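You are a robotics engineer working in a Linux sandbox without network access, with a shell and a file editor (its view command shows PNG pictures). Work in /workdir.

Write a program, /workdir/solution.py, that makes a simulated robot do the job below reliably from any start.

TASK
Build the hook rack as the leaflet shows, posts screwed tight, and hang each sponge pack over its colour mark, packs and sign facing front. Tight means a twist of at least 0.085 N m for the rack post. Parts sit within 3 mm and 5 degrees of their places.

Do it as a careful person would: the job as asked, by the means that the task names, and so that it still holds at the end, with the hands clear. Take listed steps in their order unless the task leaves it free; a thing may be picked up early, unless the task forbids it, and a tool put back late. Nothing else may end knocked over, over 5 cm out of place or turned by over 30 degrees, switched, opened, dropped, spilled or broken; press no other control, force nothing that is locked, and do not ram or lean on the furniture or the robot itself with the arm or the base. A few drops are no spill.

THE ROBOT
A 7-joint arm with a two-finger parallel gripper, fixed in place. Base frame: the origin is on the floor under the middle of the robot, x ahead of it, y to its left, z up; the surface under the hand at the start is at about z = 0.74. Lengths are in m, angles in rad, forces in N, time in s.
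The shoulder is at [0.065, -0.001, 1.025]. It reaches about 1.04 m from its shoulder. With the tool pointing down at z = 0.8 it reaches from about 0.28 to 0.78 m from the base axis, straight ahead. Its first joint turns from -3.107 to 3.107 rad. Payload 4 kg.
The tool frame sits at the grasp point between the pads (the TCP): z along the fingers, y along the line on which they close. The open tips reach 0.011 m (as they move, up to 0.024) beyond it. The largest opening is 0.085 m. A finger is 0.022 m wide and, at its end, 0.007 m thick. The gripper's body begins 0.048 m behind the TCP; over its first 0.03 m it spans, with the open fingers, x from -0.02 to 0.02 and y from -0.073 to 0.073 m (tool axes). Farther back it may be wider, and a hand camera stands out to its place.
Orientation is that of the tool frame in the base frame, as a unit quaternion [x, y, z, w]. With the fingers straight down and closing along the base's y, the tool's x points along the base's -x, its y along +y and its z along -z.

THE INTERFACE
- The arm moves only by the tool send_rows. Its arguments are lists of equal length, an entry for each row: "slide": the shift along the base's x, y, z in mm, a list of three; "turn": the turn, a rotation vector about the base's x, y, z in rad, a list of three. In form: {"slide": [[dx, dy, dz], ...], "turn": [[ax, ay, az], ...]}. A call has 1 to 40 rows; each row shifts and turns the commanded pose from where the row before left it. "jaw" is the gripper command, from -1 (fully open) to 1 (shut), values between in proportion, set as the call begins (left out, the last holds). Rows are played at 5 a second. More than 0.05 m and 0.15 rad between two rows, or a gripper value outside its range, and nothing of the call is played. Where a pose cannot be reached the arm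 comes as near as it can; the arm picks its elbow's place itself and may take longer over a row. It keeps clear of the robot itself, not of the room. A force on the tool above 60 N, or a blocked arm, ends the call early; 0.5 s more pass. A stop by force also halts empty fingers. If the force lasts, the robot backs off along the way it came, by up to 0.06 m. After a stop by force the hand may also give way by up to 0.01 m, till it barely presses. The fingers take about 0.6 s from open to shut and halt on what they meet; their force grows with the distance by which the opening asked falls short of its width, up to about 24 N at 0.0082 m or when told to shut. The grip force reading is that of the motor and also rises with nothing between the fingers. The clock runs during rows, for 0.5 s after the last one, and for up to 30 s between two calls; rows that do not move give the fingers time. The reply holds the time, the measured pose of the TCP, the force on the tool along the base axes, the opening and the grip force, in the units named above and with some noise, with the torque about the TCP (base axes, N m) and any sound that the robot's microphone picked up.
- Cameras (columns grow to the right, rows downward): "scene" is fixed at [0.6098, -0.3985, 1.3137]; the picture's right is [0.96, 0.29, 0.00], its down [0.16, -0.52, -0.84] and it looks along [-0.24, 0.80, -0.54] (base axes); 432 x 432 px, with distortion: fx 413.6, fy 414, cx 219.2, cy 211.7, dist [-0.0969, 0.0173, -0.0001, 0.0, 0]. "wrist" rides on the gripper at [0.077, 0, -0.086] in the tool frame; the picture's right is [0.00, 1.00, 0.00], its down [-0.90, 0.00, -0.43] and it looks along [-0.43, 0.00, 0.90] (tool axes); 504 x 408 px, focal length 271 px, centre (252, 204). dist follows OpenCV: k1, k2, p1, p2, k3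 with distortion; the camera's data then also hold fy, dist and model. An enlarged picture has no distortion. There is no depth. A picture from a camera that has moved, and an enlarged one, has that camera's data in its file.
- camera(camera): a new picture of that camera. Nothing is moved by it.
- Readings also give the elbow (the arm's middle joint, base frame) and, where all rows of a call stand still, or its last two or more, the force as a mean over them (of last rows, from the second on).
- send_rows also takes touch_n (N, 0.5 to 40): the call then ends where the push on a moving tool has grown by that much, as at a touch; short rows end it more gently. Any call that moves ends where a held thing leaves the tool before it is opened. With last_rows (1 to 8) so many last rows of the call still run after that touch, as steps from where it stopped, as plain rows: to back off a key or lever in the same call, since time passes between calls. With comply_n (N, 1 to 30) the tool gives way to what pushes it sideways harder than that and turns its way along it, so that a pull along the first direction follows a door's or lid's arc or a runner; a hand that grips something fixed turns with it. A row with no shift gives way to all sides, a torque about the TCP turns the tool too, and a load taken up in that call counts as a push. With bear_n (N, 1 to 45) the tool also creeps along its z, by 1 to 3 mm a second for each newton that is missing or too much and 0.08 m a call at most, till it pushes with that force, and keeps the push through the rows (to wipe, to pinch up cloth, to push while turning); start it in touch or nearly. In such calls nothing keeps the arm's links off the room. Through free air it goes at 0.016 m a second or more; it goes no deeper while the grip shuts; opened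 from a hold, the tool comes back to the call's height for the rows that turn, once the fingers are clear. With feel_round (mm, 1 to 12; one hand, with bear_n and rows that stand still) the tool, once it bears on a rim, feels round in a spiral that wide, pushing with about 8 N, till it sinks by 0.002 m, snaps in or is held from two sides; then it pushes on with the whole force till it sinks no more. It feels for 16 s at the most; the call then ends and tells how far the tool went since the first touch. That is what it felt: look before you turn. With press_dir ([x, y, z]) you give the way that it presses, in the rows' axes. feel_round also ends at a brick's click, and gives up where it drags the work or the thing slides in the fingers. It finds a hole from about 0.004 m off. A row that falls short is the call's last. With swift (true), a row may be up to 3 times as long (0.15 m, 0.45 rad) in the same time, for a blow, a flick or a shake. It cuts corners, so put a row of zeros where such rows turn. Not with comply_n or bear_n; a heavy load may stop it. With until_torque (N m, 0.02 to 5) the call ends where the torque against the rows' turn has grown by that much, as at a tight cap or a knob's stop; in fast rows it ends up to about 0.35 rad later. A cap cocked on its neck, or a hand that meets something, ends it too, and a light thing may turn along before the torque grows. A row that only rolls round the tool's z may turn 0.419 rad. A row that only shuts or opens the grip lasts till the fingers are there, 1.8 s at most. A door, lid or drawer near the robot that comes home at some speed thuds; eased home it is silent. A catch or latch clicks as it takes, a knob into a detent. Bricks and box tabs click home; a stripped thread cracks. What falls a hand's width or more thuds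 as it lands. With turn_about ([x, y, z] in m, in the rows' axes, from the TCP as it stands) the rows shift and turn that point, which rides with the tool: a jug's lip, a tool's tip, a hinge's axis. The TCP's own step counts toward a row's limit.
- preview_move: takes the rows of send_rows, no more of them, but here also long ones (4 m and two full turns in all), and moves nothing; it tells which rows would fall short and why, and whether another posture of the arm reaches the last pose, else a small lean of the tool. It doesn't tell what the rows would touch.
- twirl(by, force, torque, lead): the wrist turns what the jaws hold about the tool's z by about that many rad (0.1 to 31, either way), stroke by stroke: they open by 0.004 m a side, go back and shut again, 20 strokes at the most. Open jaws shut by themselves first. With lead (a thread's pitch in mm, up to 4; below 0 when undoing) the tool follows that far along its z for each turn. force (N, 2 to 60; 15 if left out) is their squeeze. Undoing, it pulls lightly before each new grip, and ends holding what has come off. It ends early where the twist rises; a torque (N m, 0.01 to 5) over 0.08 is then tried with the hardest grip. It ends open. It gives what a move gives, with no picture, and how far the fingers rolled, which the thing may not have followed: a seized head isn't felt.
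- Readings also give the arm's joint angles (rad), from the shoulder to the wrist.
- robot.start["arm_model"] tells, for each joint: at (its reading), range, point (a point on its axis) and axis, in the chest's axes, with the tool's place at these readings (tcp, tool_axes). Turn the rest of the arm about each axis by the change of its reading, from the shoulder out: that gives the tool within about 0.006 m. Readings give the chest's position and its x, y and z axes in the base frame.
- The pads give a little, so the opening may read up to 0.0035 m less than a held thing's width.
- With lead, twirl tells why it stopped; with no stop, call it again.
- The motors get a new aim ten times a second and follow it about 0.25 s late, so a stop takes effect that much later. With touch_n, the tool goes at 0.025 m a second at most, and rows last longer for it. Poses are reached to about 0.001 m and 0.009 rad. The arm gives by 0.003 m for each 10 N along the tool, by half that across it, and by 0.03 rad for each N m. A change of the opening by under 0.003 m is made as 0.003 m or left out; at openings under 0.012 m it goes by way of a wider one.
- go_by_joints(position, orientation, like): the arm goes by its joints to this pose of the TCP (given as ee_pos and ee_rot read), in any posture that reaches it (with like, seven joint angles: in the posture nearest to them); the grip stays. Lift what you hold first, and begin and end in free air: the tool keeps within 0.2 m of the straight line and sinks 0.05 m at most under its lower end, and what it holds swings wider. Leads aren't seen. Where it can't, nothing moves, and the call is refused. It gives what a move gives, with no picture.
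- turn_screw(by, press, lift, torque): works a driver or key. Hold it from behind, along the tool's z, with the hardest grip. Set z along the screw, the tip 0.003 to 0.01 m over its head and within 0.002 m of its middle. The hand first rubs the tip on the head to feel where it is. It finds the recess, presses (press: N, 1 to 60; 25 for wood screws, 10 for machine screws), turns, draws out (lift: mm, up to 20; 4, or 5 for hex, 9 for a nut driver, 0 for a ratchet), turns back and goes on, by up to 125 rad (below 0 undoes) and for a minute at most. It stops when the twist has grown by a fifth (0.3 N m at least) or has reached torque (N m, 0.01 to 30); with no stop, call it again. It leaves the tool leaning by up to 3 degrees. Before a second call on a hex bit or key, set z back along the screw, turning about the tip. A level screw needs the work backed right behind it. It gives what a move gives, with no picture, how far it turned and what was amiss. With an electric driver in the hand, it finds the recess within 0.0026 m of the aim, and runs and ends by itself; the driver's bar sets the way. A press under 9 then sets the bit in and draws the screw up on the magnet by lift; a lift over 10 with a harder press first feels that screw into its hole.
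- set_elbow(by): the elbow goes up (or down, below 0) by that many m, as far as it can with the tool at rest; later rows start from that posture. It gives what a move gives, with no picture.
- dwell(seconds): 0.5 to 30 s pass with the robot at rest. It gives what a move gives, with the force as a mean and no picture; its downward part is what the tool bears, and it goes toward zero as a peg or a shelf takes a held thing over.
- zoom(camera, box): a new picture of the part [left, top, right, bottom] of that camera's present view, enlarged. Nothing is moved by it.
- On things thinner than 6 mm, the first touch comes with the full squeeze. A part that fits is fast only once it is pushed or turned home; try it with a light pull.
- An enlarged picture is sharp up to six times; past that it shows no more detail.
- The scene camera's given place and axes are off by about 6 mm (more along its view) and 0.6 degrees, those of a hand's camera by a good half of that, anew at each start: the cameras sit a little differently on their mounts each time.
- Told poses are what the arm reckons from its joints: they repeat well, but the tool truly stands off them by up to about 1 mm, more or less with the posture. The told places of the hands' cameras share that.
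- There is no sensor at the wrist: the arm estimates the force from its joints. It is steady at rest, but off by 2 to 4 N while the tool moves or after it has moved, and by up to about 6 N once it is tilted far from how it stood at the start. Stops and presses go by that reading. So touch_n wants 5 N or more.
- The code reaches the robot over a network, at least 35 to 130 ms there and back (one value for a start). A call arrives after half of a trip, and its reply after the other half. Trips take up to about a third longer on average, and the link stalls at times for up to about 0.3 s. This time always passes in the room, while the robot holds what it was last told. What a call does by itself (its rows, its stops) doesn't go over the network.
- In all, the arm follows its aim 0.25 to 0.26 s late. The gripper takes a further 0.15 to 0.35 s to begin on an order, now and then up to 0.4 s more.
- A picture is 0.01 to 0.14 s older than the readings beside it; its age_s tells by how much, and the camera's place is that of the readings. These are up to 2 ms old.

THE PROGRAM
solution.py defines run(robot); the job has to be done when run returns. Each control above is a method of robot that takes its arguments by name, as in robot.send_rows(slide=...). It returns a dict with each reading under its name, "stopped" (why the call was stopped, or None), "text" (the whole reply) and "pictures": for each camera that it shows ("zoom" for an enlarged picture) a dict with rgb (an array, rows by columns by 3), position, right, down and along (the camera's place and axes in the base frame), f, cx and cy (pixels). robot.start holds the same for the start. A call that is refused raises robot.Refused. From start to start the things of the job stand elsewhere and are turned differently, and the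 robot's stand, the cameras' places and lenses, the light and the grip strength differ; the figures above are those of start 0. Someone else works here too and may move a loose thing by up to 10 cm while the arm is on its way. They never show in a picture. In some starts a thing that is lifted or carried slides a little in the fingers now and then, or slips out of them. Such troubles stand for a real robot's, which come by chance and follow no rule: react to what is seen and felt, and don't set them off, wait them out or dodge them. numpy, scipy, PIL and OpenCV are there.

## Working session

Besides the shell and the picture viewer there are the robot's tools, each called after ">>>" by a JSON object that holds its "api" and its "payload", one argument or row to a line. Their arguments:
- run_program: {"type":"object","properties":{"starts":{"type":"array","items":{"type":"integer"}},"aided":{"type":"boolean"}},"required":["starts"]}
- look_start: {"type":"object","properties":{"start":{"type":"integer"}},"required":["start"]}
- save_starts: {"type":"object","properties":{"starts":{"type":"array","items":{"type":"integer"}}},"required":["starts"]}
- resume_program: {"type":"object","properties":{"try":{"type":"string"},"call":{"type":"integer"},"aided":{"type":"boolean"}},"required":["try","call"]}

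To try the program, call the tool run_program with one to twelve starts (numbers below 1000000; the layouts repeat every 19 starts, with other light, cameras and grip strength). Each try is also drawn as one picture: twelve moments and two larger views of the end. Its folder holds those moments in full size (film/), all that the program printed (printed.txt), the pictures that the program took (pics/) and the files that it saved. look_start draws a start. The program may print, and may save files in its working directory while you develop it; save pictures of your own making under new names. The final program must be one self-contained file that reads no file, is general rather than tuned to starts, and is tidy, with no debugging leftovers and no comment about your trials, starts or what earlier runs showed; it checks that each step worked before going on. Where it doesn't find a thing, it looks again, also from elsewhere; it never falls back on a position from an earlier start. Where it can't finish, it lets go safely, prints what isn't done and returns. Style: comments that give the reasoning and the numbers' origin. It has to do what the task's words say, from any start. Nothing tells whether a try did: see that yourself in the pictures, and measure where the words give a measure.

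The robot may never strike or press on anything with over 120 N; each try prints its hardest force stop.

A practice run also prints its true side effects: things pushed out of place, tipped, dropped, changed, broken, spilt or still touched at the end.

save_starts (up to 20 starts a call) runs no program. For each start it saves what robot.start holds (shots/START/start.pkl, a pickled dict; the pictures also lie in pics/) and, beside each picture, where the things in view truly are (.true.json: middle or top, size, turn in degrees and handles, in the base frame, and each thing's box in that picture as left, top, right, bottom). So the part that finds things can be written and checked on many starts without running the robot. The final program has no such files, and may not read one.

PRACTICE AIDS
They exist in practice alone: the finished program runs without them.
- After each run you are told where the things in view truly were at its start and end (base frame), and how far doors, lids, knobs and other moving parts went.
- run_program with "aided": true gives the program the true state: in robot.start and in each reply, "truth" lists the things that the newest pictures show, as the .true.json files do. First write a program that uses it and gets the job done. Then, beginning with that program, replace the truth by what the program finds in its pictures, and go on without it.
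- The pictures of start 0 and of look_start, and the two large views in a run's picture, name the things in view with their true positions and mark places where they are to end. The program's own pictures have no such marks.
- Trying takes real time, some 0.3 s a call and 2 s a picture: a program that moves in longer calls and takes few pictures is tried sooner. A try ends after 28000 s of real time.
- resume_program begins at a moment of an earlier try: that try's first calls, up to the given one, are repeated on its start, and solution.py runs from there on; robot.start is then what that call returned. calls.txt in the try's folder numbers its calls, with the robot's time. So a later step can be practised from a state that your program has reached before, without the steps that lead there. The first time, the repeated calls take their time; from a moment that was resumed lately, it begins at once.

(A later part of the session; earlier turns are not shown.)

```bash
cd /workdir && cat src/a_head.py src/b_shape.py src/c_models.py
```

```text
"""Build the hook rack: posts, notched bar, hooks, sponge packs, sign.

The wrist camera is first calibrated on the rack's base. The parts are then found by matching
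models of their edges to its pictures. Each part is measured closely before it is gripped, once
more in the fingers before it is fitted, and again after it has been let go.

Lengths are in mm and angles in rad unless a name or a comment says otherwise. A pose is a
4 x 4 matrix in the robot's base frame.
"""
import itertools
from contextlib import suppress
from functools import cached_property, lru_cache

import cv2
import numpy as np
from scipy.optimize import linprog
from scipy.spatial import ConvexHull, cKDTree
from scipy.spatial.transform import Rotation

X, Y, Z = np.eye(3)
DEG = np.pi / 180
TABLE = 740.0  # height of the work surface, as given with the robot


class Trouble(Exception):
    """A step didn't work out. The caller looks afresh and tries again."""


# ---------------------------------------------------------------- poses

def unit(v):
    return v / np.maximum(np.linalg.norm(v, axis=-1, keepdims=True), 1e-9)


def cross(a, b):
    """As np.cross, which is slow for single vectors."""
    return np.array([a[1] * b[2] - a[2] * b[1], a[2] * b[0] - a[0] * b[2], a[0] * b[1] - a[1] * b[0]])


def pose(place=(0, 0, 0), axes=np.eye(3)):
    T = np.eye(4)
    T[:3, :3], T[:3, 3] = axes, place
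    return T


def shift(x=0.0, y=0.0, z=0.0):
    return pose((x, y, z))


def turn(vector, about=(0, 0, 0)):
    """The rotation by a rotation vector about a point."""
    R = cv2.Rodrigues(np.asarray(vector, float))[0]
    return pose(about - R @ about, R)


def rotvec(T):
    return Rotation.from_matrix(T[:3, :3]).as_rotvec()


def inv(T):
    return pose(-T[:3, :3].T @ T[:3, 3], T[:3, :3].T)


def apply(T, points):
    return np.asarray(points, float) @ T[:3, :3].T + T[:3, 3]


def frame(z, y):
    """Axes (as columns) with the given z, and with y as near to the given one as can be."""
    x = unit(np.cross(y, z))
    return np.column_stack([x, np.cross(unit(z), x), unit(z)])


def heading(angle):
    return np.array([np.cos(angle), np.sin(angle), 0.0])


def bearing(v):
    return np.arctan2(v[1], v[0])


def wrap(angle):
    return (angle + np.pi) % (2 * np.pi) - np.pi


def angle_between(a, b):
    return np.arccos(np.clip(unit(a) @ unit(b), -1, 1))


# ---------------------------------------------------------------- shapes

def box(xs, ys, zs):
    """A solid between the given limits: its pose, its half sizes, and whether it is round."""
    limits = np.sort(np.array([xs, ys, zs], float))
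    return pose(limits.mean(1)), np.diff(limits)[:, 0] / 2, False


def rod(a, b, radius):
    """A cylinder from a to b. With a pair for the radius it is a beam of those half sizes."""
    a, b = np.array(a, float), np.array(b, float)
    along = unit(b - a)
    axes = frame(along, np.cross(along, X) if abs(along[0]) < 0.9 else Y)
    half = [*np.broadcast_to(radius, 2), np.linalg.norm(b - a) / 2]
    return pose((a + b) / 2, axes), np.array(half), np.isscalar(radius)


def line(*corners, step=2.5):
    """Samples of a chain of straight edges, as rows of place and direction."""
    rows = []
    for a, b in zip(np.array(corners, float), np.array(corners[1:], float)):
        n = max(1, round(np.linalg.norm(b - a) / step))
        rows += [[*(a + (b - a) * (i + 0.5) / n), *unit(b - a)] for i in range(n)]
    return np.array(rows)


def circle(middle, radius, axis=Z, step=1.5):
    u, v, _ = frame(axis, Y if abs(axis[1]) < 0.9 else X).T
    a = np.linspace(0, 2 * np.pi, max(8, round(2 * np.pi * radius / step)), endpoint=False)[:, None]
    return np.hstack([middle + radius * (np.cos(a) * u + np.sin(a) * v),
                      np.cos(a) * v - np.sin(a) * u])


class Shape:
    """A union of boxes and cylinders, with further edges (holes, print) drawn on it."""

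    def __init__(self, solids, drawn=(), step=2.5):
        self.solids, self.drawn, self.step = list(solids), list(drawn), step
        self.axes = np.array([s[0][:3, :3] for s in solids])
        self.middle = np.array([s[0][:3, 3] for s in solids])
        self.half = np.array([s[1] for s in solids])[:, None]
        self.round = np.array([s[2] for s in solids])[:, None]

    def moved(self, T):
        return Shape([(T @ P, half, is_round) for P, half, is_round in self.solids])

    def __add__(self, other):
        return Shape(self.solids + other.solids)

    def local(self, points):
        return (points - self.middle[:, None]) @ self.axes

    def distance(self, points):
        """How far each point lies outside the shape (below 0: inside)."""
        p = np.abs(self.local(points))
        radial = np.hypot(p[..., 0], p[..., 1])
        p[..., 0] = np.where(self.round, radial, p[..., 0])
        p[..., 1] *= ~self.round
        p -= self.half
        outside = np.maximum(p, 0)
        deepest = np.maximum(np.maximum(p[..., 0], p[..., 1]), p[..., 2])
        return (np.sqrt(np.einsum("...i,...i", outside, outside)) + np.minimum(deepest, 0)).min(0)

    def hides(self, points, eye, grow):
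        """Which points the shape, grown by that much, hides from the eye."""
        p = self.local(points)
        d = self.local(eye[None]) - p + 1e-9
        half = np.maximum(self.half + grow, 0.05)
        a, b = (-half - p) / d, (half - p) / d
        enter, leave = np.minimum(a, b).max(-1), np.maximum(a, b).min(-1)
        dd, pd = (d[..., :2] ** 2).sum(-1), (p[..., :2] * d[..., :2]).sum(-1)
        root = pd ** 2 - dd * ((p[..., :2] ** 2).sum(-1) - half[..., 0] ** 2)
        width = np.sqrt(np.maximum(root, 0))
        enter = np.where(self.round, np.maximum(enter, (-pd - width) / dd), enter)
        leave = np.where(self.round, np.minimum(leave, (-pd + width) / dd), leave)
        return (np.maximum(enter, 0) < np.minimum(leave, 1)).any(0)

    @cached_property
    def corners(self):
        signs = np.array(list(itertools.product((-1, 1), repeat=3)))
        ring = np.array([[*heading(a)[:2], z] for a in np.arange(12) * np.pi / 6 for z in (-1, 1)])
        return np.vstack([apply(P, half * (ring if is_round else signs))
                          for P, half, is_round in self.solids])

    @cached_property
    def cloud(self):
        """Points over the surface, close enough that no finger fits between them."""
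        clouds = []
        for P, half, is_round in self.solids:
            ticks = [np.linspace(-h, h, 2 + int(h / max(self.step, 2))) for h in half]
            p = np.stack(np.meshgrid(*ticks), -1).reshape(-1, 3)
            p = p[(np.abs(p) >= half - 1e-6).any(1)]
            if is_round:
                p[:, :2] *= half[0] / np.maximum(np.hypot(p[:, :1], p[:, 1:2]), half[0])
            clouds.append(apply(P, p))
        return np.vstack(clouds)

    @cached_property
    def creases(self):
        """The edges that don't depend on the viewpoint."""
        rows = []
        for P, half, is_round in self.solids:
            if is_round:
                rows += [circle(apply(P, side * half * Z), half[0], P[:3, 2]) for side in (-1, 1)]
                continue
            for k, a, b in itertools.product(range(3), (-1, 1), (-1, 1)):
                ends = np.roll([[-1, a, b], [1, a, b]], k, axis=1) * half
                rows.append(line(*apply(P, ends), step=self.step))
        edges = np.vstack(rows)
        # Of eight points round a true edge two or six are inside; round a flat seam four are.
        u = unit(np.cross(edges[:, 3:], [0.31, 0.57, 0.76]))
        v = np.cross(edges[:, 3:], u)
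        inside = sum(self.distance(edges[:, :3] + 0.2 * (np.cos(a) * u + np.sin(a) * v)) < 0
                     for a in np.arange(8) * np.pi / 4)
        return np.vstack([edges[(inside != 4) & (inside != 8)], *self.drawn])

    @cached_property
    def spines(self):
        """Samples along the cylinders' axes, as rows of place, direction and radius."""
        rows = [np.zeros((0, 7))]
        for P, half, is_round in self.solids:
            if is_round:
                axis = line(*apply(P, [-half * Z, half * Z]), step=min(self.step, 2.5))
                rows.append(np.column_stack([axis, np.full(len(axis), half[0])]))
        return np.vstack(rows)

    def edges(self, eye):
        """The edges that show from a point, with the cylinders' outlines."""
        place, along, radius = self.spines[:, :3], self.spines[:, 3:6], self.spines[:, 6:]
        aside = unit(np.cross(along, place - eye)) * radius
        edges = np.vstack([self.creases, np.hstack([place + aside, along]),
                           np.hstack([place - aside, along])])
        return edges[~self.hides(edges[:, :3], eye, -0.2)]


# ---------------------------------------------------------------- the parts and the hand
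# Sizes were measured in rectified close-ups. Each part's frame has z up and y to the back, as
# the part sits in the finished rack, and its origin in the middle of the face that it rests on.

PLATE = 12.0                        # thickness of the base
STUDS = ((-125, 35), (125, 35))     # M8, 10 mm high
MARKS = (-70, 0, 70)                # x of the colour marks, and of the notches above them
MARK_Y, MARK_RADIUS = -35, 12.9
SHOULDER, POST_HEIGHT = 120.0, 157.0
BAR_HEIGHT, NOTCH_FLOOR = 18.0, 15.0
RING_HEIGHT, BORE = 18.0, 4.65      # the rings at the ends of bar and sign, and their inner radius
ROD_Z, BEND_Y, HOOK_TIP = -13.9, -54.3, (0, -63.1, -8.1)
RAIL = 40.0                         # height of the rail on which the hooks wait in their holder
HOLE_Z = 74.0                       # the 10 mm hole in a pack's tab


def rings():
    solids = [rod((x, 0, 0), (x, 0, RING_HEIGHT), 8.7) for x, _ in STUDS]
    return solids, [circle((x, 0, z), BORE, step=1) for x, _ in STUDS for z in (0, RING_HEIGHT)]


def bar_shape():
    solids, drawn = rings()
    solids.append(box((-117, 117), (-3, 3), (0, NOTCH_FLOOR)))
    limits = [-117, *[x + side * 11.7 for x in MARKS for side in (-1, 1)], 117]
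    solids += [box(xs, (-3, 3), (NOTCH_FLOOR, BAR_HEIGHT)) for xs in zip(limits[::2], limits[1::2])]
    drawn += [line((x + side * 8.6, -3, NOTCH_FLOOR), (x + side * 8.6, 3, NOTCH_FLOOR), step=1)
              for x in MARKS for side in (-1, 1)]
    return Shape(solids, drawn, step=3)


BASE = Shape([box((-145, 145), (-60, 60), (0, PLATE))]
             + [rod((x, y, PLATE), (x, y, PLATE + 9), 3.9) for x, y in STUDS],
             [circle((x, MARK_Y, PLATE + 0.2), MARK_RADIUS, step=2) for x in MARKS], step=6)
POST = Shape([rod((0, 0, 0), (0, 0, 14), 15), rod((0, 0, 14), (0, 0, SHOULDER), 7),
              rod((0, 0, SHOULDER), (0, 0, 153), 4), rod((0, 0, 153), (0, 0, POST_HEIGHT), 2.5)])
BAR = bar_shape()
# From close above, a ring's top shows its bore and both edges of its chamfer. The box only makes it a shape.
RIMS = Shape([box((-1, 1), (-1, 1), (8, 10))],
             [circle((x, 0, z), radius, step=step) for x, _ in STUDS
              for z, radius, step in ((RING_HEIGHT, BORE, 0.6), (RING_HEIGHT, 8.1, 1.5), (RING_HEIGHT - 0.8, 8.9, 1.5))])
SIGN = Shape(rings()[0] + [box((-117.7, 117.7), (-2, 2), (4, 51.8))], rings()[1], step=4)
HOOK = Shape([box((-8, 8), (-6.3, 6.3), (0, 3)), box((-8, 8), (-6.3, -3.3), (-19, 0)),
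              box((-8, 8), (3.3, 6.3), (-19, 0)), rod((0, -6.3, ROD_Z), (0, BEND_Y, ROD_Z), 1.75),
              rod((0, BEND_Y, ROD_Z), HOOK_TIP, 1.75)], step=1.5)
# A pack is 44 x 30 mm, but its rounded edges show 0.4 mm further in.
PACK = Shape([box((-21.6, 21.6), (-14.6, 14.6), (0, 59.7)), box((-17.7, 17.7), (-0.75, 0.75), (59.7, 90))],
             [circle((0, y, HOLE_Z), 5, Y, step=1.2) for y in (-0.75, 0.75)])
HOLDER = Shape([box((-65, 65), (-35, 20), (0, 12)), box((-65, 65), (-3, 3), (12, RAIL))], step=4)
LEAFLET = Shape([rod((0, 0, 0), (0, 192, 265), (210, 1))], step=6)
LEAFLET_FOOT = Shape([rod((0, 0, 0), (0, 58, 80), (210, 1))], step=6)  # what pictures of the table show of it


def fingertip(opening):
    """How far the tips reach beyond the TCP: 11 mm when open, more as the 57.5 mm links swing in."""
    return np.sqrt(57.5 ** 2 - (opening / 2 - 5.7) ** 2) - 33.0


def pads(opening):
    tip = fingertip(opening)
    return [box((-11, 11), (side * opening / 2, side * (opening / 2 + 7)), (tip - 37.5, tip))
            for side in (-1, 1)]


@lru_cache(None)
def hand(opening):
    """The gripper, its cameras and the wrist in the tool frame, sized from scene pictures."""
    tip, y = fingertip(opening), opening / 2
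    solids = pads(opening)
    for s in (-1, 1):
        solids += [box((-7, 7), (s * y, s * (y + 13)), (tip - 37.5, tip - 8)),
                   rod((0, s * (y + 8), tip - 40), (0, s * (y + 25), tip - 52), (14, 7)),
                   rod((0, s * (y + 7.5), tip - 45), (0, s * 13, -77), (20, 6.5)),
                   rod((0, s * (y + 25), tip - 52), (0, s * (54 + y / 4), -68 - y / 2), (14, 8))]
    return Shape(solids + [box((-20, 20), (-38, 38), (-80, -48)),
                           box((-20, 20), (-60, 60), (-98, -70)),
                           rod((0, 0, -90), (0, 0, -200), 39),
                           rod((0, 0, -200), (0, 0, -360), 46),
                           box((-56, -30), (-16, 16), (-120, -82)),
                           box((35, 98), (-18, 18), (-125, -82)),
                           box((35, 75), (-46, 46), (-165, -138))])
```

```bash
cd /workdir && cat src/d_vision.py src/e_find.py
```

```text
# ---------------------------------------------------------------- measuring in pictures

class View:
    """A picture with its camera's pose, and the hand that stood in its way."""

    def __init__(self, picture, mount=np.eye(4), tool=None, opening=85):
        self.rgb = np.asarray(picture["rgb"], np.uint8)
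        self.told = pose(1000 * np.array(picture["position"]),
                         frame(np.array(picture["along"]), np.array(picture["down"])))
        self.focal = picture["f"]
        self.centre = np.array([picture["cx"], picture["cy"]]) - 0.5
        self.tool, self.opening, self.blurs = tool, opening, {}
        self.remount(mount)

    def remount(self, mount):
        self.camera = self.told @ mount
        self.eye = self.camera[:3, 3]

    def narrowed(self, columns):
        """The same view with fewer pixels."""
        scale = columns / self.rgb.shape[1]
        cx, cy = (self.centre + 0.5) * scale
        picture = dict(rgb=cv2.resize(self.rgb, None, fx=scale, fy=scale, interpolation=cv2.INTER_AREA),
                       position=self.eye / 1000, down=self.camera[:3, 1], along=self.camera[:3, 2],
                       f=self.focal * scale, cx=cx, cy=cy)
        return View(picture, tool=self.tool, opening=self.opening)

    def project(self, points):
        """Pixels, and depths along the view."""
        p = (points - self.eye) @ self.camera[:3, :3]
        depth = np.maximum(p[..., 2], 1.0)
        return self.centre + self.focal * p[..., :2] / depth[..., None], depth

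    def contains(self, points, border=3):
        pixels, _ = self.project(points)
        return ((pixels > border) & (pixels < np.array(self.rgb.shape[1::-1]) - 1 - border)).all(-1)

    def rays(self, pixels=None):
        if pixels is None:
            pixels = np.dstack(np.meshgrid(*map(np.arange, self.rgb.shape[1::-1])))
        rays = np.concatenate([(pixels - self.centre) / self.focal, np.ones_like(pixels[..., :1])], -1)
        return unit(rays) @ self.camera[:3, :3].T

    def on_plane(self, pixels, height):
        rays = self.rays(pixels)
        return self.eye + rays * (height - self.eye[2]) / np.minimum(rays[..., 2:], -1e-3)

    def silhouette(self, shape, grow=0):
        """The pixels that a shape covers, with a rim of so many more."""
        mask = np.zeros(self.rgb.shape[:2], np.uint8)
        for solid in shape.solids:
            pixels, depth = self.project(Shape([solid]).corners)
            if depth.min() > 1:
                cv2.fillConvexPoly(mask, cv2.convexHull(np.int32(np.clip(pixels.round(), -9999, 9999))), 1)
        return cv2.dilate(mask, np.ones((2 * grow + 1,) * 2)) > 0

    @cached_property
    def open(self):
        """The pixels that the hand leaves free."""
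        return ~self.silhouette(Shape(hand(round(self.opening)).solids[:11]).moved(self.tool), 3)

    def colours(self, points, blur=0.0):
        """The colours at a two-dimensional array of points; blur is in pixels."""
        level = int(np.clip(np.round(np.log2(max(blur, 0.1) / 0.7)), -1, 3))
        if level not in self.blurs:
            self.blurs[level] = cv2.GaussianBlur(self.rgb, (0, 0), 0.7 * 2.0 ** level)
        pixels = self.project(points)[0].astype(np.float32)
        return np.float32(cv2.remap(self.blurs[level], pixels, None, cv2.INTER_LINEAR,
                                    borderMode=cv2.BORDER_REPLICATE))

    def shows(self, points, others=None):
        """Which points lie in the picture with neither the hand nor the other things before them."""
        seen = self.contains(points)
        if self.tool is not None and seen.any():
            back = inv(self.tool)
            fingers = Shape(hand(round(self.opening)).solids[:12])
            seen[seen] = ~fingers.hides(apply(back, points[seen]), apply(back, self.eye), 1.0)
        if others is not None and seen.any():
            seen[seen] = ~others.hides(points[seen], self.eye, -0.3)
        return seen

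    def edges(self, shape, T, others=None):
        """A shape's edges that show here, in the shape's own frame."""
        edges = shape.edges(apply(inv(T), self.eye))
        points = apply(T, edges[:, :3])
        side_on = np.linalg.norm(np.cross(edges[:, 3:] @ T[:3, :3].T, unit(points - self.eye)), axis=1)
        return edges[self.shows(points, others) & (side_on > 0.2)]

    def seek(self, edges, T, reach):
        """Look across each edge, within reach, for the picture's own edge.

        Gives the points, the directions searched, the offsets found, and their weights (0 to 1).
        """
        points, along = apply(T, edges[:, :3]), edges[:, 3:] @ T[:3, :3].T
        across = unit(np.cross(along, points - self.eye))
        pixel = np.median(self.project(points)[1]) / self.focal
        reach = max(reach, 1.5 * pixel)
        offsets = np.linspace(-1.4, 1.4, 15) * reach
        step = offsets[1] - offsets[0]
        grid = points[:, None] + offsets[:, None] * across[:, None]
        # Three lines side by side average the grain away.
        profile = sum(self.colours(grid + side * max(step, pixel) * along[:, None], 0.6 * step / pixel)
                      for side in (-1.5, 0, 1.5)) / 3
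        slope = np.linalg.norm(profile[:, 2:] - profile[:, :-2], axis=2) * max(1, 0.7 * pixel / step)
        left, mid, right = slope[:, :-2], slope[:, 1:-1], slope[:, 2:]
        peak = (mid >= left) & (mid > right)
        where = offsets[2:-2] + step * (right - left) / np.maximum(4 * mid - 2 * left - 2 * right, 1e-6) * peak
        # Faint edges of shiny parts must count nearly as much as their glaring highlights.
        merit = peak * mid ** 2 / (mid ** 2 + EDGE_CONTRAST ** 2) * np.exp(-(where / reach) ** 2)
        best = np.arange(len(points)), merit.argmax(1)
        return points, across, where[best], merit[best]

    def confirms(self, edges, T, reach):
        """How many of the edge samples the picture confirms, in place and in direction."""
        points, across, offset, weight = self.seek(edges, T, reach)
        pixel = np.median(self.project(points)[1]) / self.focal
        ways = np.stack([across, np.cross(across, unit(points - self.eye))], 1) * max(pixel, reach * 0.43)
        points = (points + offset[:, None] * across)[:, None]
        slope = ((self.colours(points + ways, 0.7) - self.colours(points - ways, 0.7)) ** 2).sum(2)
        return weight @ ((slope[:, 0] - slope[:, 1]) / (slope.sum(1) + 1))


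EDGE_CONTRAST = 10.0  # grey levels; grain stays under about a third of it


def stitch(a, b, c, d):
    """Four quarters (top row first) as one picture. Each has its own exposure, which the seams reveal."""
    seams = [(a[:, -1], b[:, 0]), (c[:, -1], d[:, 0]), (a[-1], c[0]), (b[-1], d[0])]
    steps = [np.median(np.log((q.sum(1) + 1.0) / (p.sum(1) + 1.0))) for p, q in seams]
    gains = np.exp(np.linalg.pinv([[1, -1, 0, 0], [0, 0, 1, -1], [1, 0, -1, 0], [0, 1, 0, -1]]) @ steps)
    a, b, c, d = (gain * tile for gain, tile in zip(gains, (a, b, c, d)))
    return np.uint8(np.clip(np.vstack([np.hstack([a, b]), np.hstack([c, d])]).round(), 0, 255))


def twist_rows(points, across, about):
    """How offsets across edges change with a small shift and a small turn about a point."""
    return np.hstack([across, np.cross(points - about, across)])


def nudge(twist, about):
    return pose(twist[:3]) @ turn(twist[3:], about)


def fit(shape, T, views, slack, reaches=(4, 2, 1, 0.5), others=None, axes=np.eye(3), about=None):
    """Refine a pose on the edges in the views.

    slack tells how far the pose may be off: three shifts in mm and three turns in degrees, along
    the given axes, about the given point. Gives the pose and the share of edges that matched.
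    """
    about = apply(T, shape.corners.mean(0)) if about is None else about
    scale = np.kron(np.eye(2), axes) * np.array(slack) * [1, 1, 1, DEG, DEG, DEG]
    start, state = T, np.zeros(6)
    for reach in reaches:
        seen = [(view, view.edges(shape, T, others)) for view in views]
        seen = [(view, edges) for view, edges in seen if len(edges) > 5]
        if not seen:
            return T, 0.0
        for _ in range(3):
            points, across, offset, weight = map(np.concatenate, zip(*[v.seek(e, T, reach) for v, e in seen]))
            rows = twist_rows(points, across, about + (scale @ state)[:3]) @ scale
            # Neighbouring samples err alike, so each counts as if it were off by the whole reach.
            weighted = rows.T * weight / max(reach, 0.7) ** 2
            state += np.linalg.solve(weighted @ rows + np.eye(6), weighted @ offset - state)
            T = nudge(scale @ state, about) @ start
    return T, match(shape, T, views, others, min(0.7, 2 * reaches[-1]))


def best_fit(shape, guesses, *arguments, jolts=0):
    """The best fit from several guesses. The first is the likeliest, so the others must beat it clearly.

    Highlights and shadows run beside the true edges and may catch a fit; jolts of 3 mm shake it free.
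    """
    fits = [fit(shape, T, *arguments) for T in guesses]
    T, score = fits[np.argmax([score + 0.03 * (i == 0) for i, (_, score) in enumerate(fits)])]
    size = np.repeat([3, 6 / np.ptp(shape.corners, axis=0).max()], 3)
    for jolt in np.random.default_rng(0).normal(size=(jolts, 6)) * size:
        other, better = fit(shape, nudge(jolt, apply(T, shape.corners.mean(0))) @ T, *arguments)
        if better > score + 0.015:
            T, score = other, better
    return T, score


def match(shape, T, views, others=None, reach=0.7):
    """The share of a shape's edges that the views confirm."""
    total, count = 0.0, 15
    for view in views:
        edges = view.edges(shape, T, others)
        if len(edges) > 5:
            total += view.confirms(edges, T, reach)
            count += len(edges)
    return total / count

def find_base(view):
    """The base's pose, from its three marks: round spots on a pale ground, in a row."""
    pale = cv2.GaussianBlur(view.rgb.min(2), (0, 0), 0.7)
    spots = []
    for level in np.percentile(pale, 99) * np.linspace(0.9, 0.5, 5):
        for outline in cv2.findContours(np.uint8(pale < level), cv2.RETR_LIST, cv2.CHAIN_APPROX_NONE)[0]:
            rim = view.on_plane(outline[:, 0].astype(float), TABLE + PLATE)
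            middle = rim.mean(0)
            radii = np.linalg.norm(rim - middle, axis=1)
            if (abs(radii.mean() - MARK_RADIUS) < 2.5 and radii.std() < 1.2
                    and all(np.linalg.norm(middle - spot) > 10 for spot in spots)):
                spots.append(middle)
    found = [(None, 0.35)]
    for a, b, c in itertools.permutations(spots, 3):
        if abs(np.linalg.norm(c - a) - np.ptp(MARKS)) < 8 and np.linalg.norm(a + c - 2 * b) < 6:
            guess = pose(b - PLATE * Z) @ turn(Z * bearing(c - a)) @ shift(y=-MARK_Y)
            found.append(fit(BASE, guess, [view], (5, 5, 8, 0.5, 0.5, 2), (5, 3, 1.5)))
    return max(found, key=lambda f: f[1])[0]


def near_ring(T, eye):
    """The middle of the top of the sign's ring that is nearer to the eye, in the sign's frame."""
    return np.array([np.copysign(STUDS[1][0], apply(inv(T), eye)[0]), 0, RING_HEIGHT])


def sight_through_ring(T, view):
    """The sign's pose, tipped about the ring under the camera so that the bore's far rim fits too.

    Seen edge on, little else tells whether the other end hangs down.
    """
    top = near_ring(T, view.eye)
    rim = circle(top * X, BORE, step=0.5)

    def evidence(P):
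        eye = apply(inv(P), view.eye)
        through = rim[:, :3] + (eye - rim[:, :3]) * RING_HEIGHT / eye[2]
        edges = rim[np.linalg.norm(through - top, axis=1) < BORE - 0.3]
        return view.confirms(edges, P, 0.15) if len(edges) else 0.0

    best = max((T @ turn(np.array([roll, tip, 0]) * DEG, top) for roll in (0, -0.6, 0.6, -1.2, 1.2)
                for tip in np.arange(-18, 18, 0.4)), key=evidence)
    LOG('sight', round(evidence(best), 1), rotvec(inv(T) @ best) / DEG)
    return best if evidence(best) > 13 else T  # of 58 samples; stray edges don't make up a quarter circle


def calibrate(views, fingers, base):
    """Find how the camera truly sits, and the base's pose.

    The views show the base from all round. Only its marks are used: a glaring plate looks larger
    than it is, but a spot keeps its middle. The view of the fingers ties the result to the pads.
    Gives the mount, the base's pose, and the share of edges that matched.
    """
    tip = fingertip(fingers.opening)
    outline = np.vstack([line((11, y, tip - 3), (-11, y, tip - 3), step=1) + [0, 0, 3, 0, 0, 0]
                         for y in np.array([-0.5, 0.5]) * fingers.opening]
                        + [line((-11, y, tip - 4), (-11, y, tip - 30), step=1)
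                           for y in np.array([-0.5, 0.5]) * fingers.opening])
    # The mount is off by some 4 mm and 0.4 degrees; the base lies level on the table.
    scale = np.array([4, 4, 4, *[0.4 * DEG] * 3, 10, 10, 1, 0.1 * DEG, 0.1 * DEG, 3 * DEG])
    start, state = pose((*base[:2, 3], TABLE)) @ turn(Z * bearing(base[:3, 0])), np.zeros(12)
    for reach in np.repeat((9, 6, 4, 2, 1, 0.5, 0.5), 3):
        twist = scale * state
        mount, base = nudge(twist[:6], np.zeros(3)), nudge(twist[6:], start[:3, 3]) @ start
        rows, offsets, weights = [], [], []
        for view in [*views, fingers]:
            view.remount(mount)
            on_base = view is not fingers
            points, across, offset, weight = (view.seek(np.vstack(BASE.drawn), base, reach) if on_base
                                              else view.seek(outline, view.tool, max(reach, 1)))
            by_mount = -twist_rows(points, across, view.eye) @ np.kron(np.eye(2), view.camera[:3, :3])
            rows.append(np.hstack([by_mount, on_base * twist_rows(points, across, base[:3, 3])]) * scale)
            offsets.append(offset)
            # The pads' edges can only be told apart once the marks have come close.
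            weights.append(weight * (view.shows(points) if on_base else 2 * (reach <= 2)))
        rows, offsets, weights = map(np.concatenate, (rows, offsets, weights))
        weighted = rows.T * weights / max(reach, 1) ** 2
        state += np.linalg.solve(weighted @ rows + np.eye(12), weighted @ offsets - state)
    return mount, base, match(BASE, base, views)


class Field:
    """What several views show above a patch of the table, as grids of level slices."""

    def __init__(self, views, middle, half, table_colour, step=2.5):
        """middle is a pose on the table and half the patch's extent along its x and y."""
        self.middle, self.step = middle, step
        self.views = [view.narrowed(504) for view in views]  # a plain picture is finer than the grid
        ticks = [np.arange(-h, h, step) for h in half]
        self.grid = apply(middle, np.stack([*np.meshgrid(*ticks, indexing="ij"),
                                            np.zeros([len(t) for t in ticks])], -1)).astype(np.float32)
        self.bare = [self.bare_table(view, table_colour) for view in self.views]
        self.features = [self.describe(*each) for each in zip(views, self.views, self.bare)]

    @staticmethod
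    def bare_table(view, colour):
        """Shade and glare change the table's brightness, but hardly its hue."""
        ratio = (cv2.GaussianBlur(view.rgb, (0, 0), 0.7) + 1.0) / colour
        light = ratio.mean(2)
        alike = (np.abs(np.log(ratio / light[..., None])) < 0.13).all(2)
        # The camera sets its exposure anew for each picture.
        usual = light[alike & view.open & (light > 0.6) & (light < 1.6)]
        light /= np.median(usual) if len(usual) else 1
        return alike & (light > 0.72) & (light < 1.45)

    def describe(self, fine, view, bare):
        """For each pixel: its edge (six numbers), whether it is bare table, whether it is of use.

        The edge is held as tt' - nn', where t runs along it and n across. With a direction d,
        d'(tt' - nn')d is then 1 for an edge along d, -1 for one across it, 0 on average for clutter.
        """
        rgb = cv2.GaussianBlur(np.float32(fine.rgb), (0, 0), 0.6)
        gx, gy = (cv2.Sobel(rgb, cv2.CV_32F, *order, scale=0.25) for order in ((1, 0), (0, 1)))
        cos, sin = (gx * gx - gy * gy).sum(2), (2 * gx * gy).sum(2)
        limit = np.hypot(cos, sin) + (1.5 * EDGE_CONTRAST) ** 2
        cos, sin = (cv2.resize(part / limit, bare.shape[::-1], interpolation=cv2.INTER_AREA) for part in (cos, sin))
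        weight, angle = np.hypot(cos, sin), np.arctan2(sin, cos)[..., None] / 2
        rays = view.rays()
        n = unit(np.cross(rays, np.cos(angle) * view.camera[:3, 1] - np.sin(angle) * view.camera[:3, 0]))
        features = np.dstack([weight[..., None] * (pairs(np.cross(rays, n)) - pairs(n)), bare, np.ones_like(bare)])
        pixel = (view.eye[2] - TABLE) / view.focal
        return cv2.GaussianBlur(np.float32(features * view.open[..., None]), (0, 0), 0.6 * self.step / pixel)

    def explain(self, shape, T, flat=False):
        """Take a known thing out of the search. Of a flat one, which may carry others, only the edges."""
        for view, features, bare in zip(self.views, self.features, self.bare):
            covered = view.silhouette(shape.moved(T), 2)
            bare |= covered
            features[covered, 6] = 0.5 * features[covered, 7]
            if flat:
                covered = np.zeros(covered.shape, np.uint8)
                for pixel in view.project(apply(T, Shape(shape.solids, shape.drawn, 2).creases[:, :3]))[0]:
                    cv2.circle(covered, np.int32(np.clip(pixel.round(), -9, 999)), 3, 1, -1)
            features[covered > 0, :6] = 0

    def ignore_wider(self, width):
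        """Take all that is wider than this out of the search, so that a small part stands out."""
        for view, features, bare in zip(self.views, self.features, self.bare):
            pixels = int(width * view.focal / (view.eye[2] - TABLE)) | 1
            disc = cv2.getStructuringElement(cv2.MORPH_ELLIPSE, (pixels, pixels))
            wide = cv2.morphologyEx(np.uint8(~bare), cv2.MORPH_OPEN, disc)
            wide = cv2.dilate(wide, np.ones((pixels // 3 | 1,) * 2)) > 0
            features[wide, :6], features[wide, 6] = 0, 0.5 * features[wide, 7]

    def gather(self, images, height):
        """The sum of one image of each view, as they lie on the level at that height."""
        grid = self.grid + np.float32(height * Z)
        return sum(cv2.remap(image, view.project(grid)[0].astype(np.float32), None, cv2.INTER_LINEAR)
                   for view, image in zip(self.views, images))

    def responses(self):
        """A function that tells, in percent, how well the views bear out a wanted feature all over a level."""

        @lru_cache(32)
        def level(height):
            total = self.gather(self.features, height)
            return np.int8(100 * total[..., :7] / (total[..., 7:] + 0.7))

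        @lru_cache(500)
        def response(height, *quarters):
            return np.int8((np.float32(level(height)) @ np.float32(np.array(quarters) / 4)).clip(-127, 127))

        return lambda height, wanted: response(3 * round(height / 3), *np.round(4 * wanted))

    def search(self, shape, rest, count, period=2 * np.pi):
        """The likeliest poses of a shape that lies in a rest pose, anywhere, turned by up to period.

        Its edges should show, its body should hide the table, and the table should show round it.
        """
        rest = shift(*-apply(rest, shape.corners).mean(0)[:2]) @ rest
        pick = np.random.default_rng(0).choice
        eyes = apply(inv(rest), [130 * heading(a) + 400 * Z for a in np.arange(4) * np.pi / 2 + 0.6])
        edges = pick(np.vstack([shape.edges(eye) for eye in eyes]), 120)
        body = apply(rest, pick(shape.cloud, 300))
        around = (body + 22 * unit(np.random.default_rng(0).normal(size=body.shape) * [1, 1, 0])) * [1, 1, 0]
        around = around[np.linalg.norm((around[:, None] - body)[..., :2], axis=2).min(1) > 12]
        points = np.vstack([apply(rest, edges[:, :3]), body[:20], pick(around, 20)])
        radius = np.linalg.norm(points[:, :2], axis=1).max()
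        rim = int(radius / self.step) + 2
        rows, columns = self.grid.shape[:2]
        best, best_yaw = np.full((rows, columns), -np.inf, np.float32), np.zeros((rows, columns))
        response = self.responses()
        for yaw in np.linspace(0, period, 1 + int(period * radius / (1.7 * self.step)), endpoint=False):
            R = turn(Z * yaw)[:3, :3]
            wanted = np.zeros((len(points), 7))
            wanted[:120, :6] = pairs(edges[:, 3:] @ (self.middle[:3, :3] @ R @ rest[:3, :3]).T) * [1, 1, 1, 2, 2, 2]
            wanted[120:, 6] = np.repeat([-1, 1], 20)
            total = np.zeros((rows + 2 * rim, columns + 2 * rim), np.int16)
            for (i, j, _), p, w in zip(rim - np.round(points @ R.T / self.step).astype(int), points, wanted):
                total[i:i + rows, j:j + columns] += response(p[2], w)
            total = total[rim:-rim, rim:-rim]
            best_yaw[total > best] = yaw
            best = np.maximum(best, total)
        peaks = np.argwhere((best == cv2.dilate(best, np.ones((5, 5)))) & self.past_edge)
        peaks = sorted(map(tuple, peaks), key=lambda cell: -best[cell])[:count]
        return [pose(self.grid[cell], self.middle[:3, :3]) @ turn(Z * best_yaw[cell]) @ rest for cell in peaks]

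    def seen_through(self, height):
        """Of the views that show each cell of a level, the share that see bare table through it."""
        masks = [np.float32(np.dstack([bare & view.open, view.open])) for view, bare in zip(self.views, self.bare)]
        through, seen = np.moveaxis(self.gather(masks, height), 2, 0)
        return through / np.maximum(seen, 1e-3)

    @cached_property
    def top(self):
        """The cells amid what looks like table, and a little way from its edge."""
        top = cv2.morphologyEx(np.uint8(self.seen_through(0) > 0.6), cv2.MORPH_OPEN, np.ones((5, 5)))
        if top.any():
            cv2.fillConvexPoly(top, cv2.convexHull(cv2.findNonZero(top)), 1)
        return cv2.erode(top, np.ones((5, 5))) > 0

    @property
    def past_edge(self):
        """The cells behind the table's near edge. Before it lies the floor."""
        return np.maximum.accumulate(self.top) | ~self.top.any(0)

    def clutter(self):
        """Points on whatever else stands on the table: where hardly a view sees through to its top."""
        points, solid = [], np.uint8(self.past_edge)
        for height in np.arange(0, CLUTTER_HEIGHT, 8):
            solid = cv2.morphologyEx(solid & (self.seen_through(height) <= 0.2), cv2.MORPH_OPEN, np.ones((5, 5)))
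            points.append(self.grid[::3, ::3][solid[::3, ::3] > 0] + (height + 8) * Z)
        return np.vstack(points)


CLUTTER_HEIGHT = 95  # the boxes and bottles round the work are all lower


def pairs(v):
    return v[..., [0, 1, 2, 0, 0, 1]] * v[..., [0, 1, 2, 1, 2, 2]]


def table_colour(views, base):
    """The colour that most of the ground round the base has."""
    ring = apply(base, [[(175, 90, 0) * heading(a) for a in np.linspace(0, 2 * np.pi, 90)]])
    return np.median(np.vstack([view.colours(ring, 1)[0][view.shows(ring[0])] for view in views]), axis=0)
```

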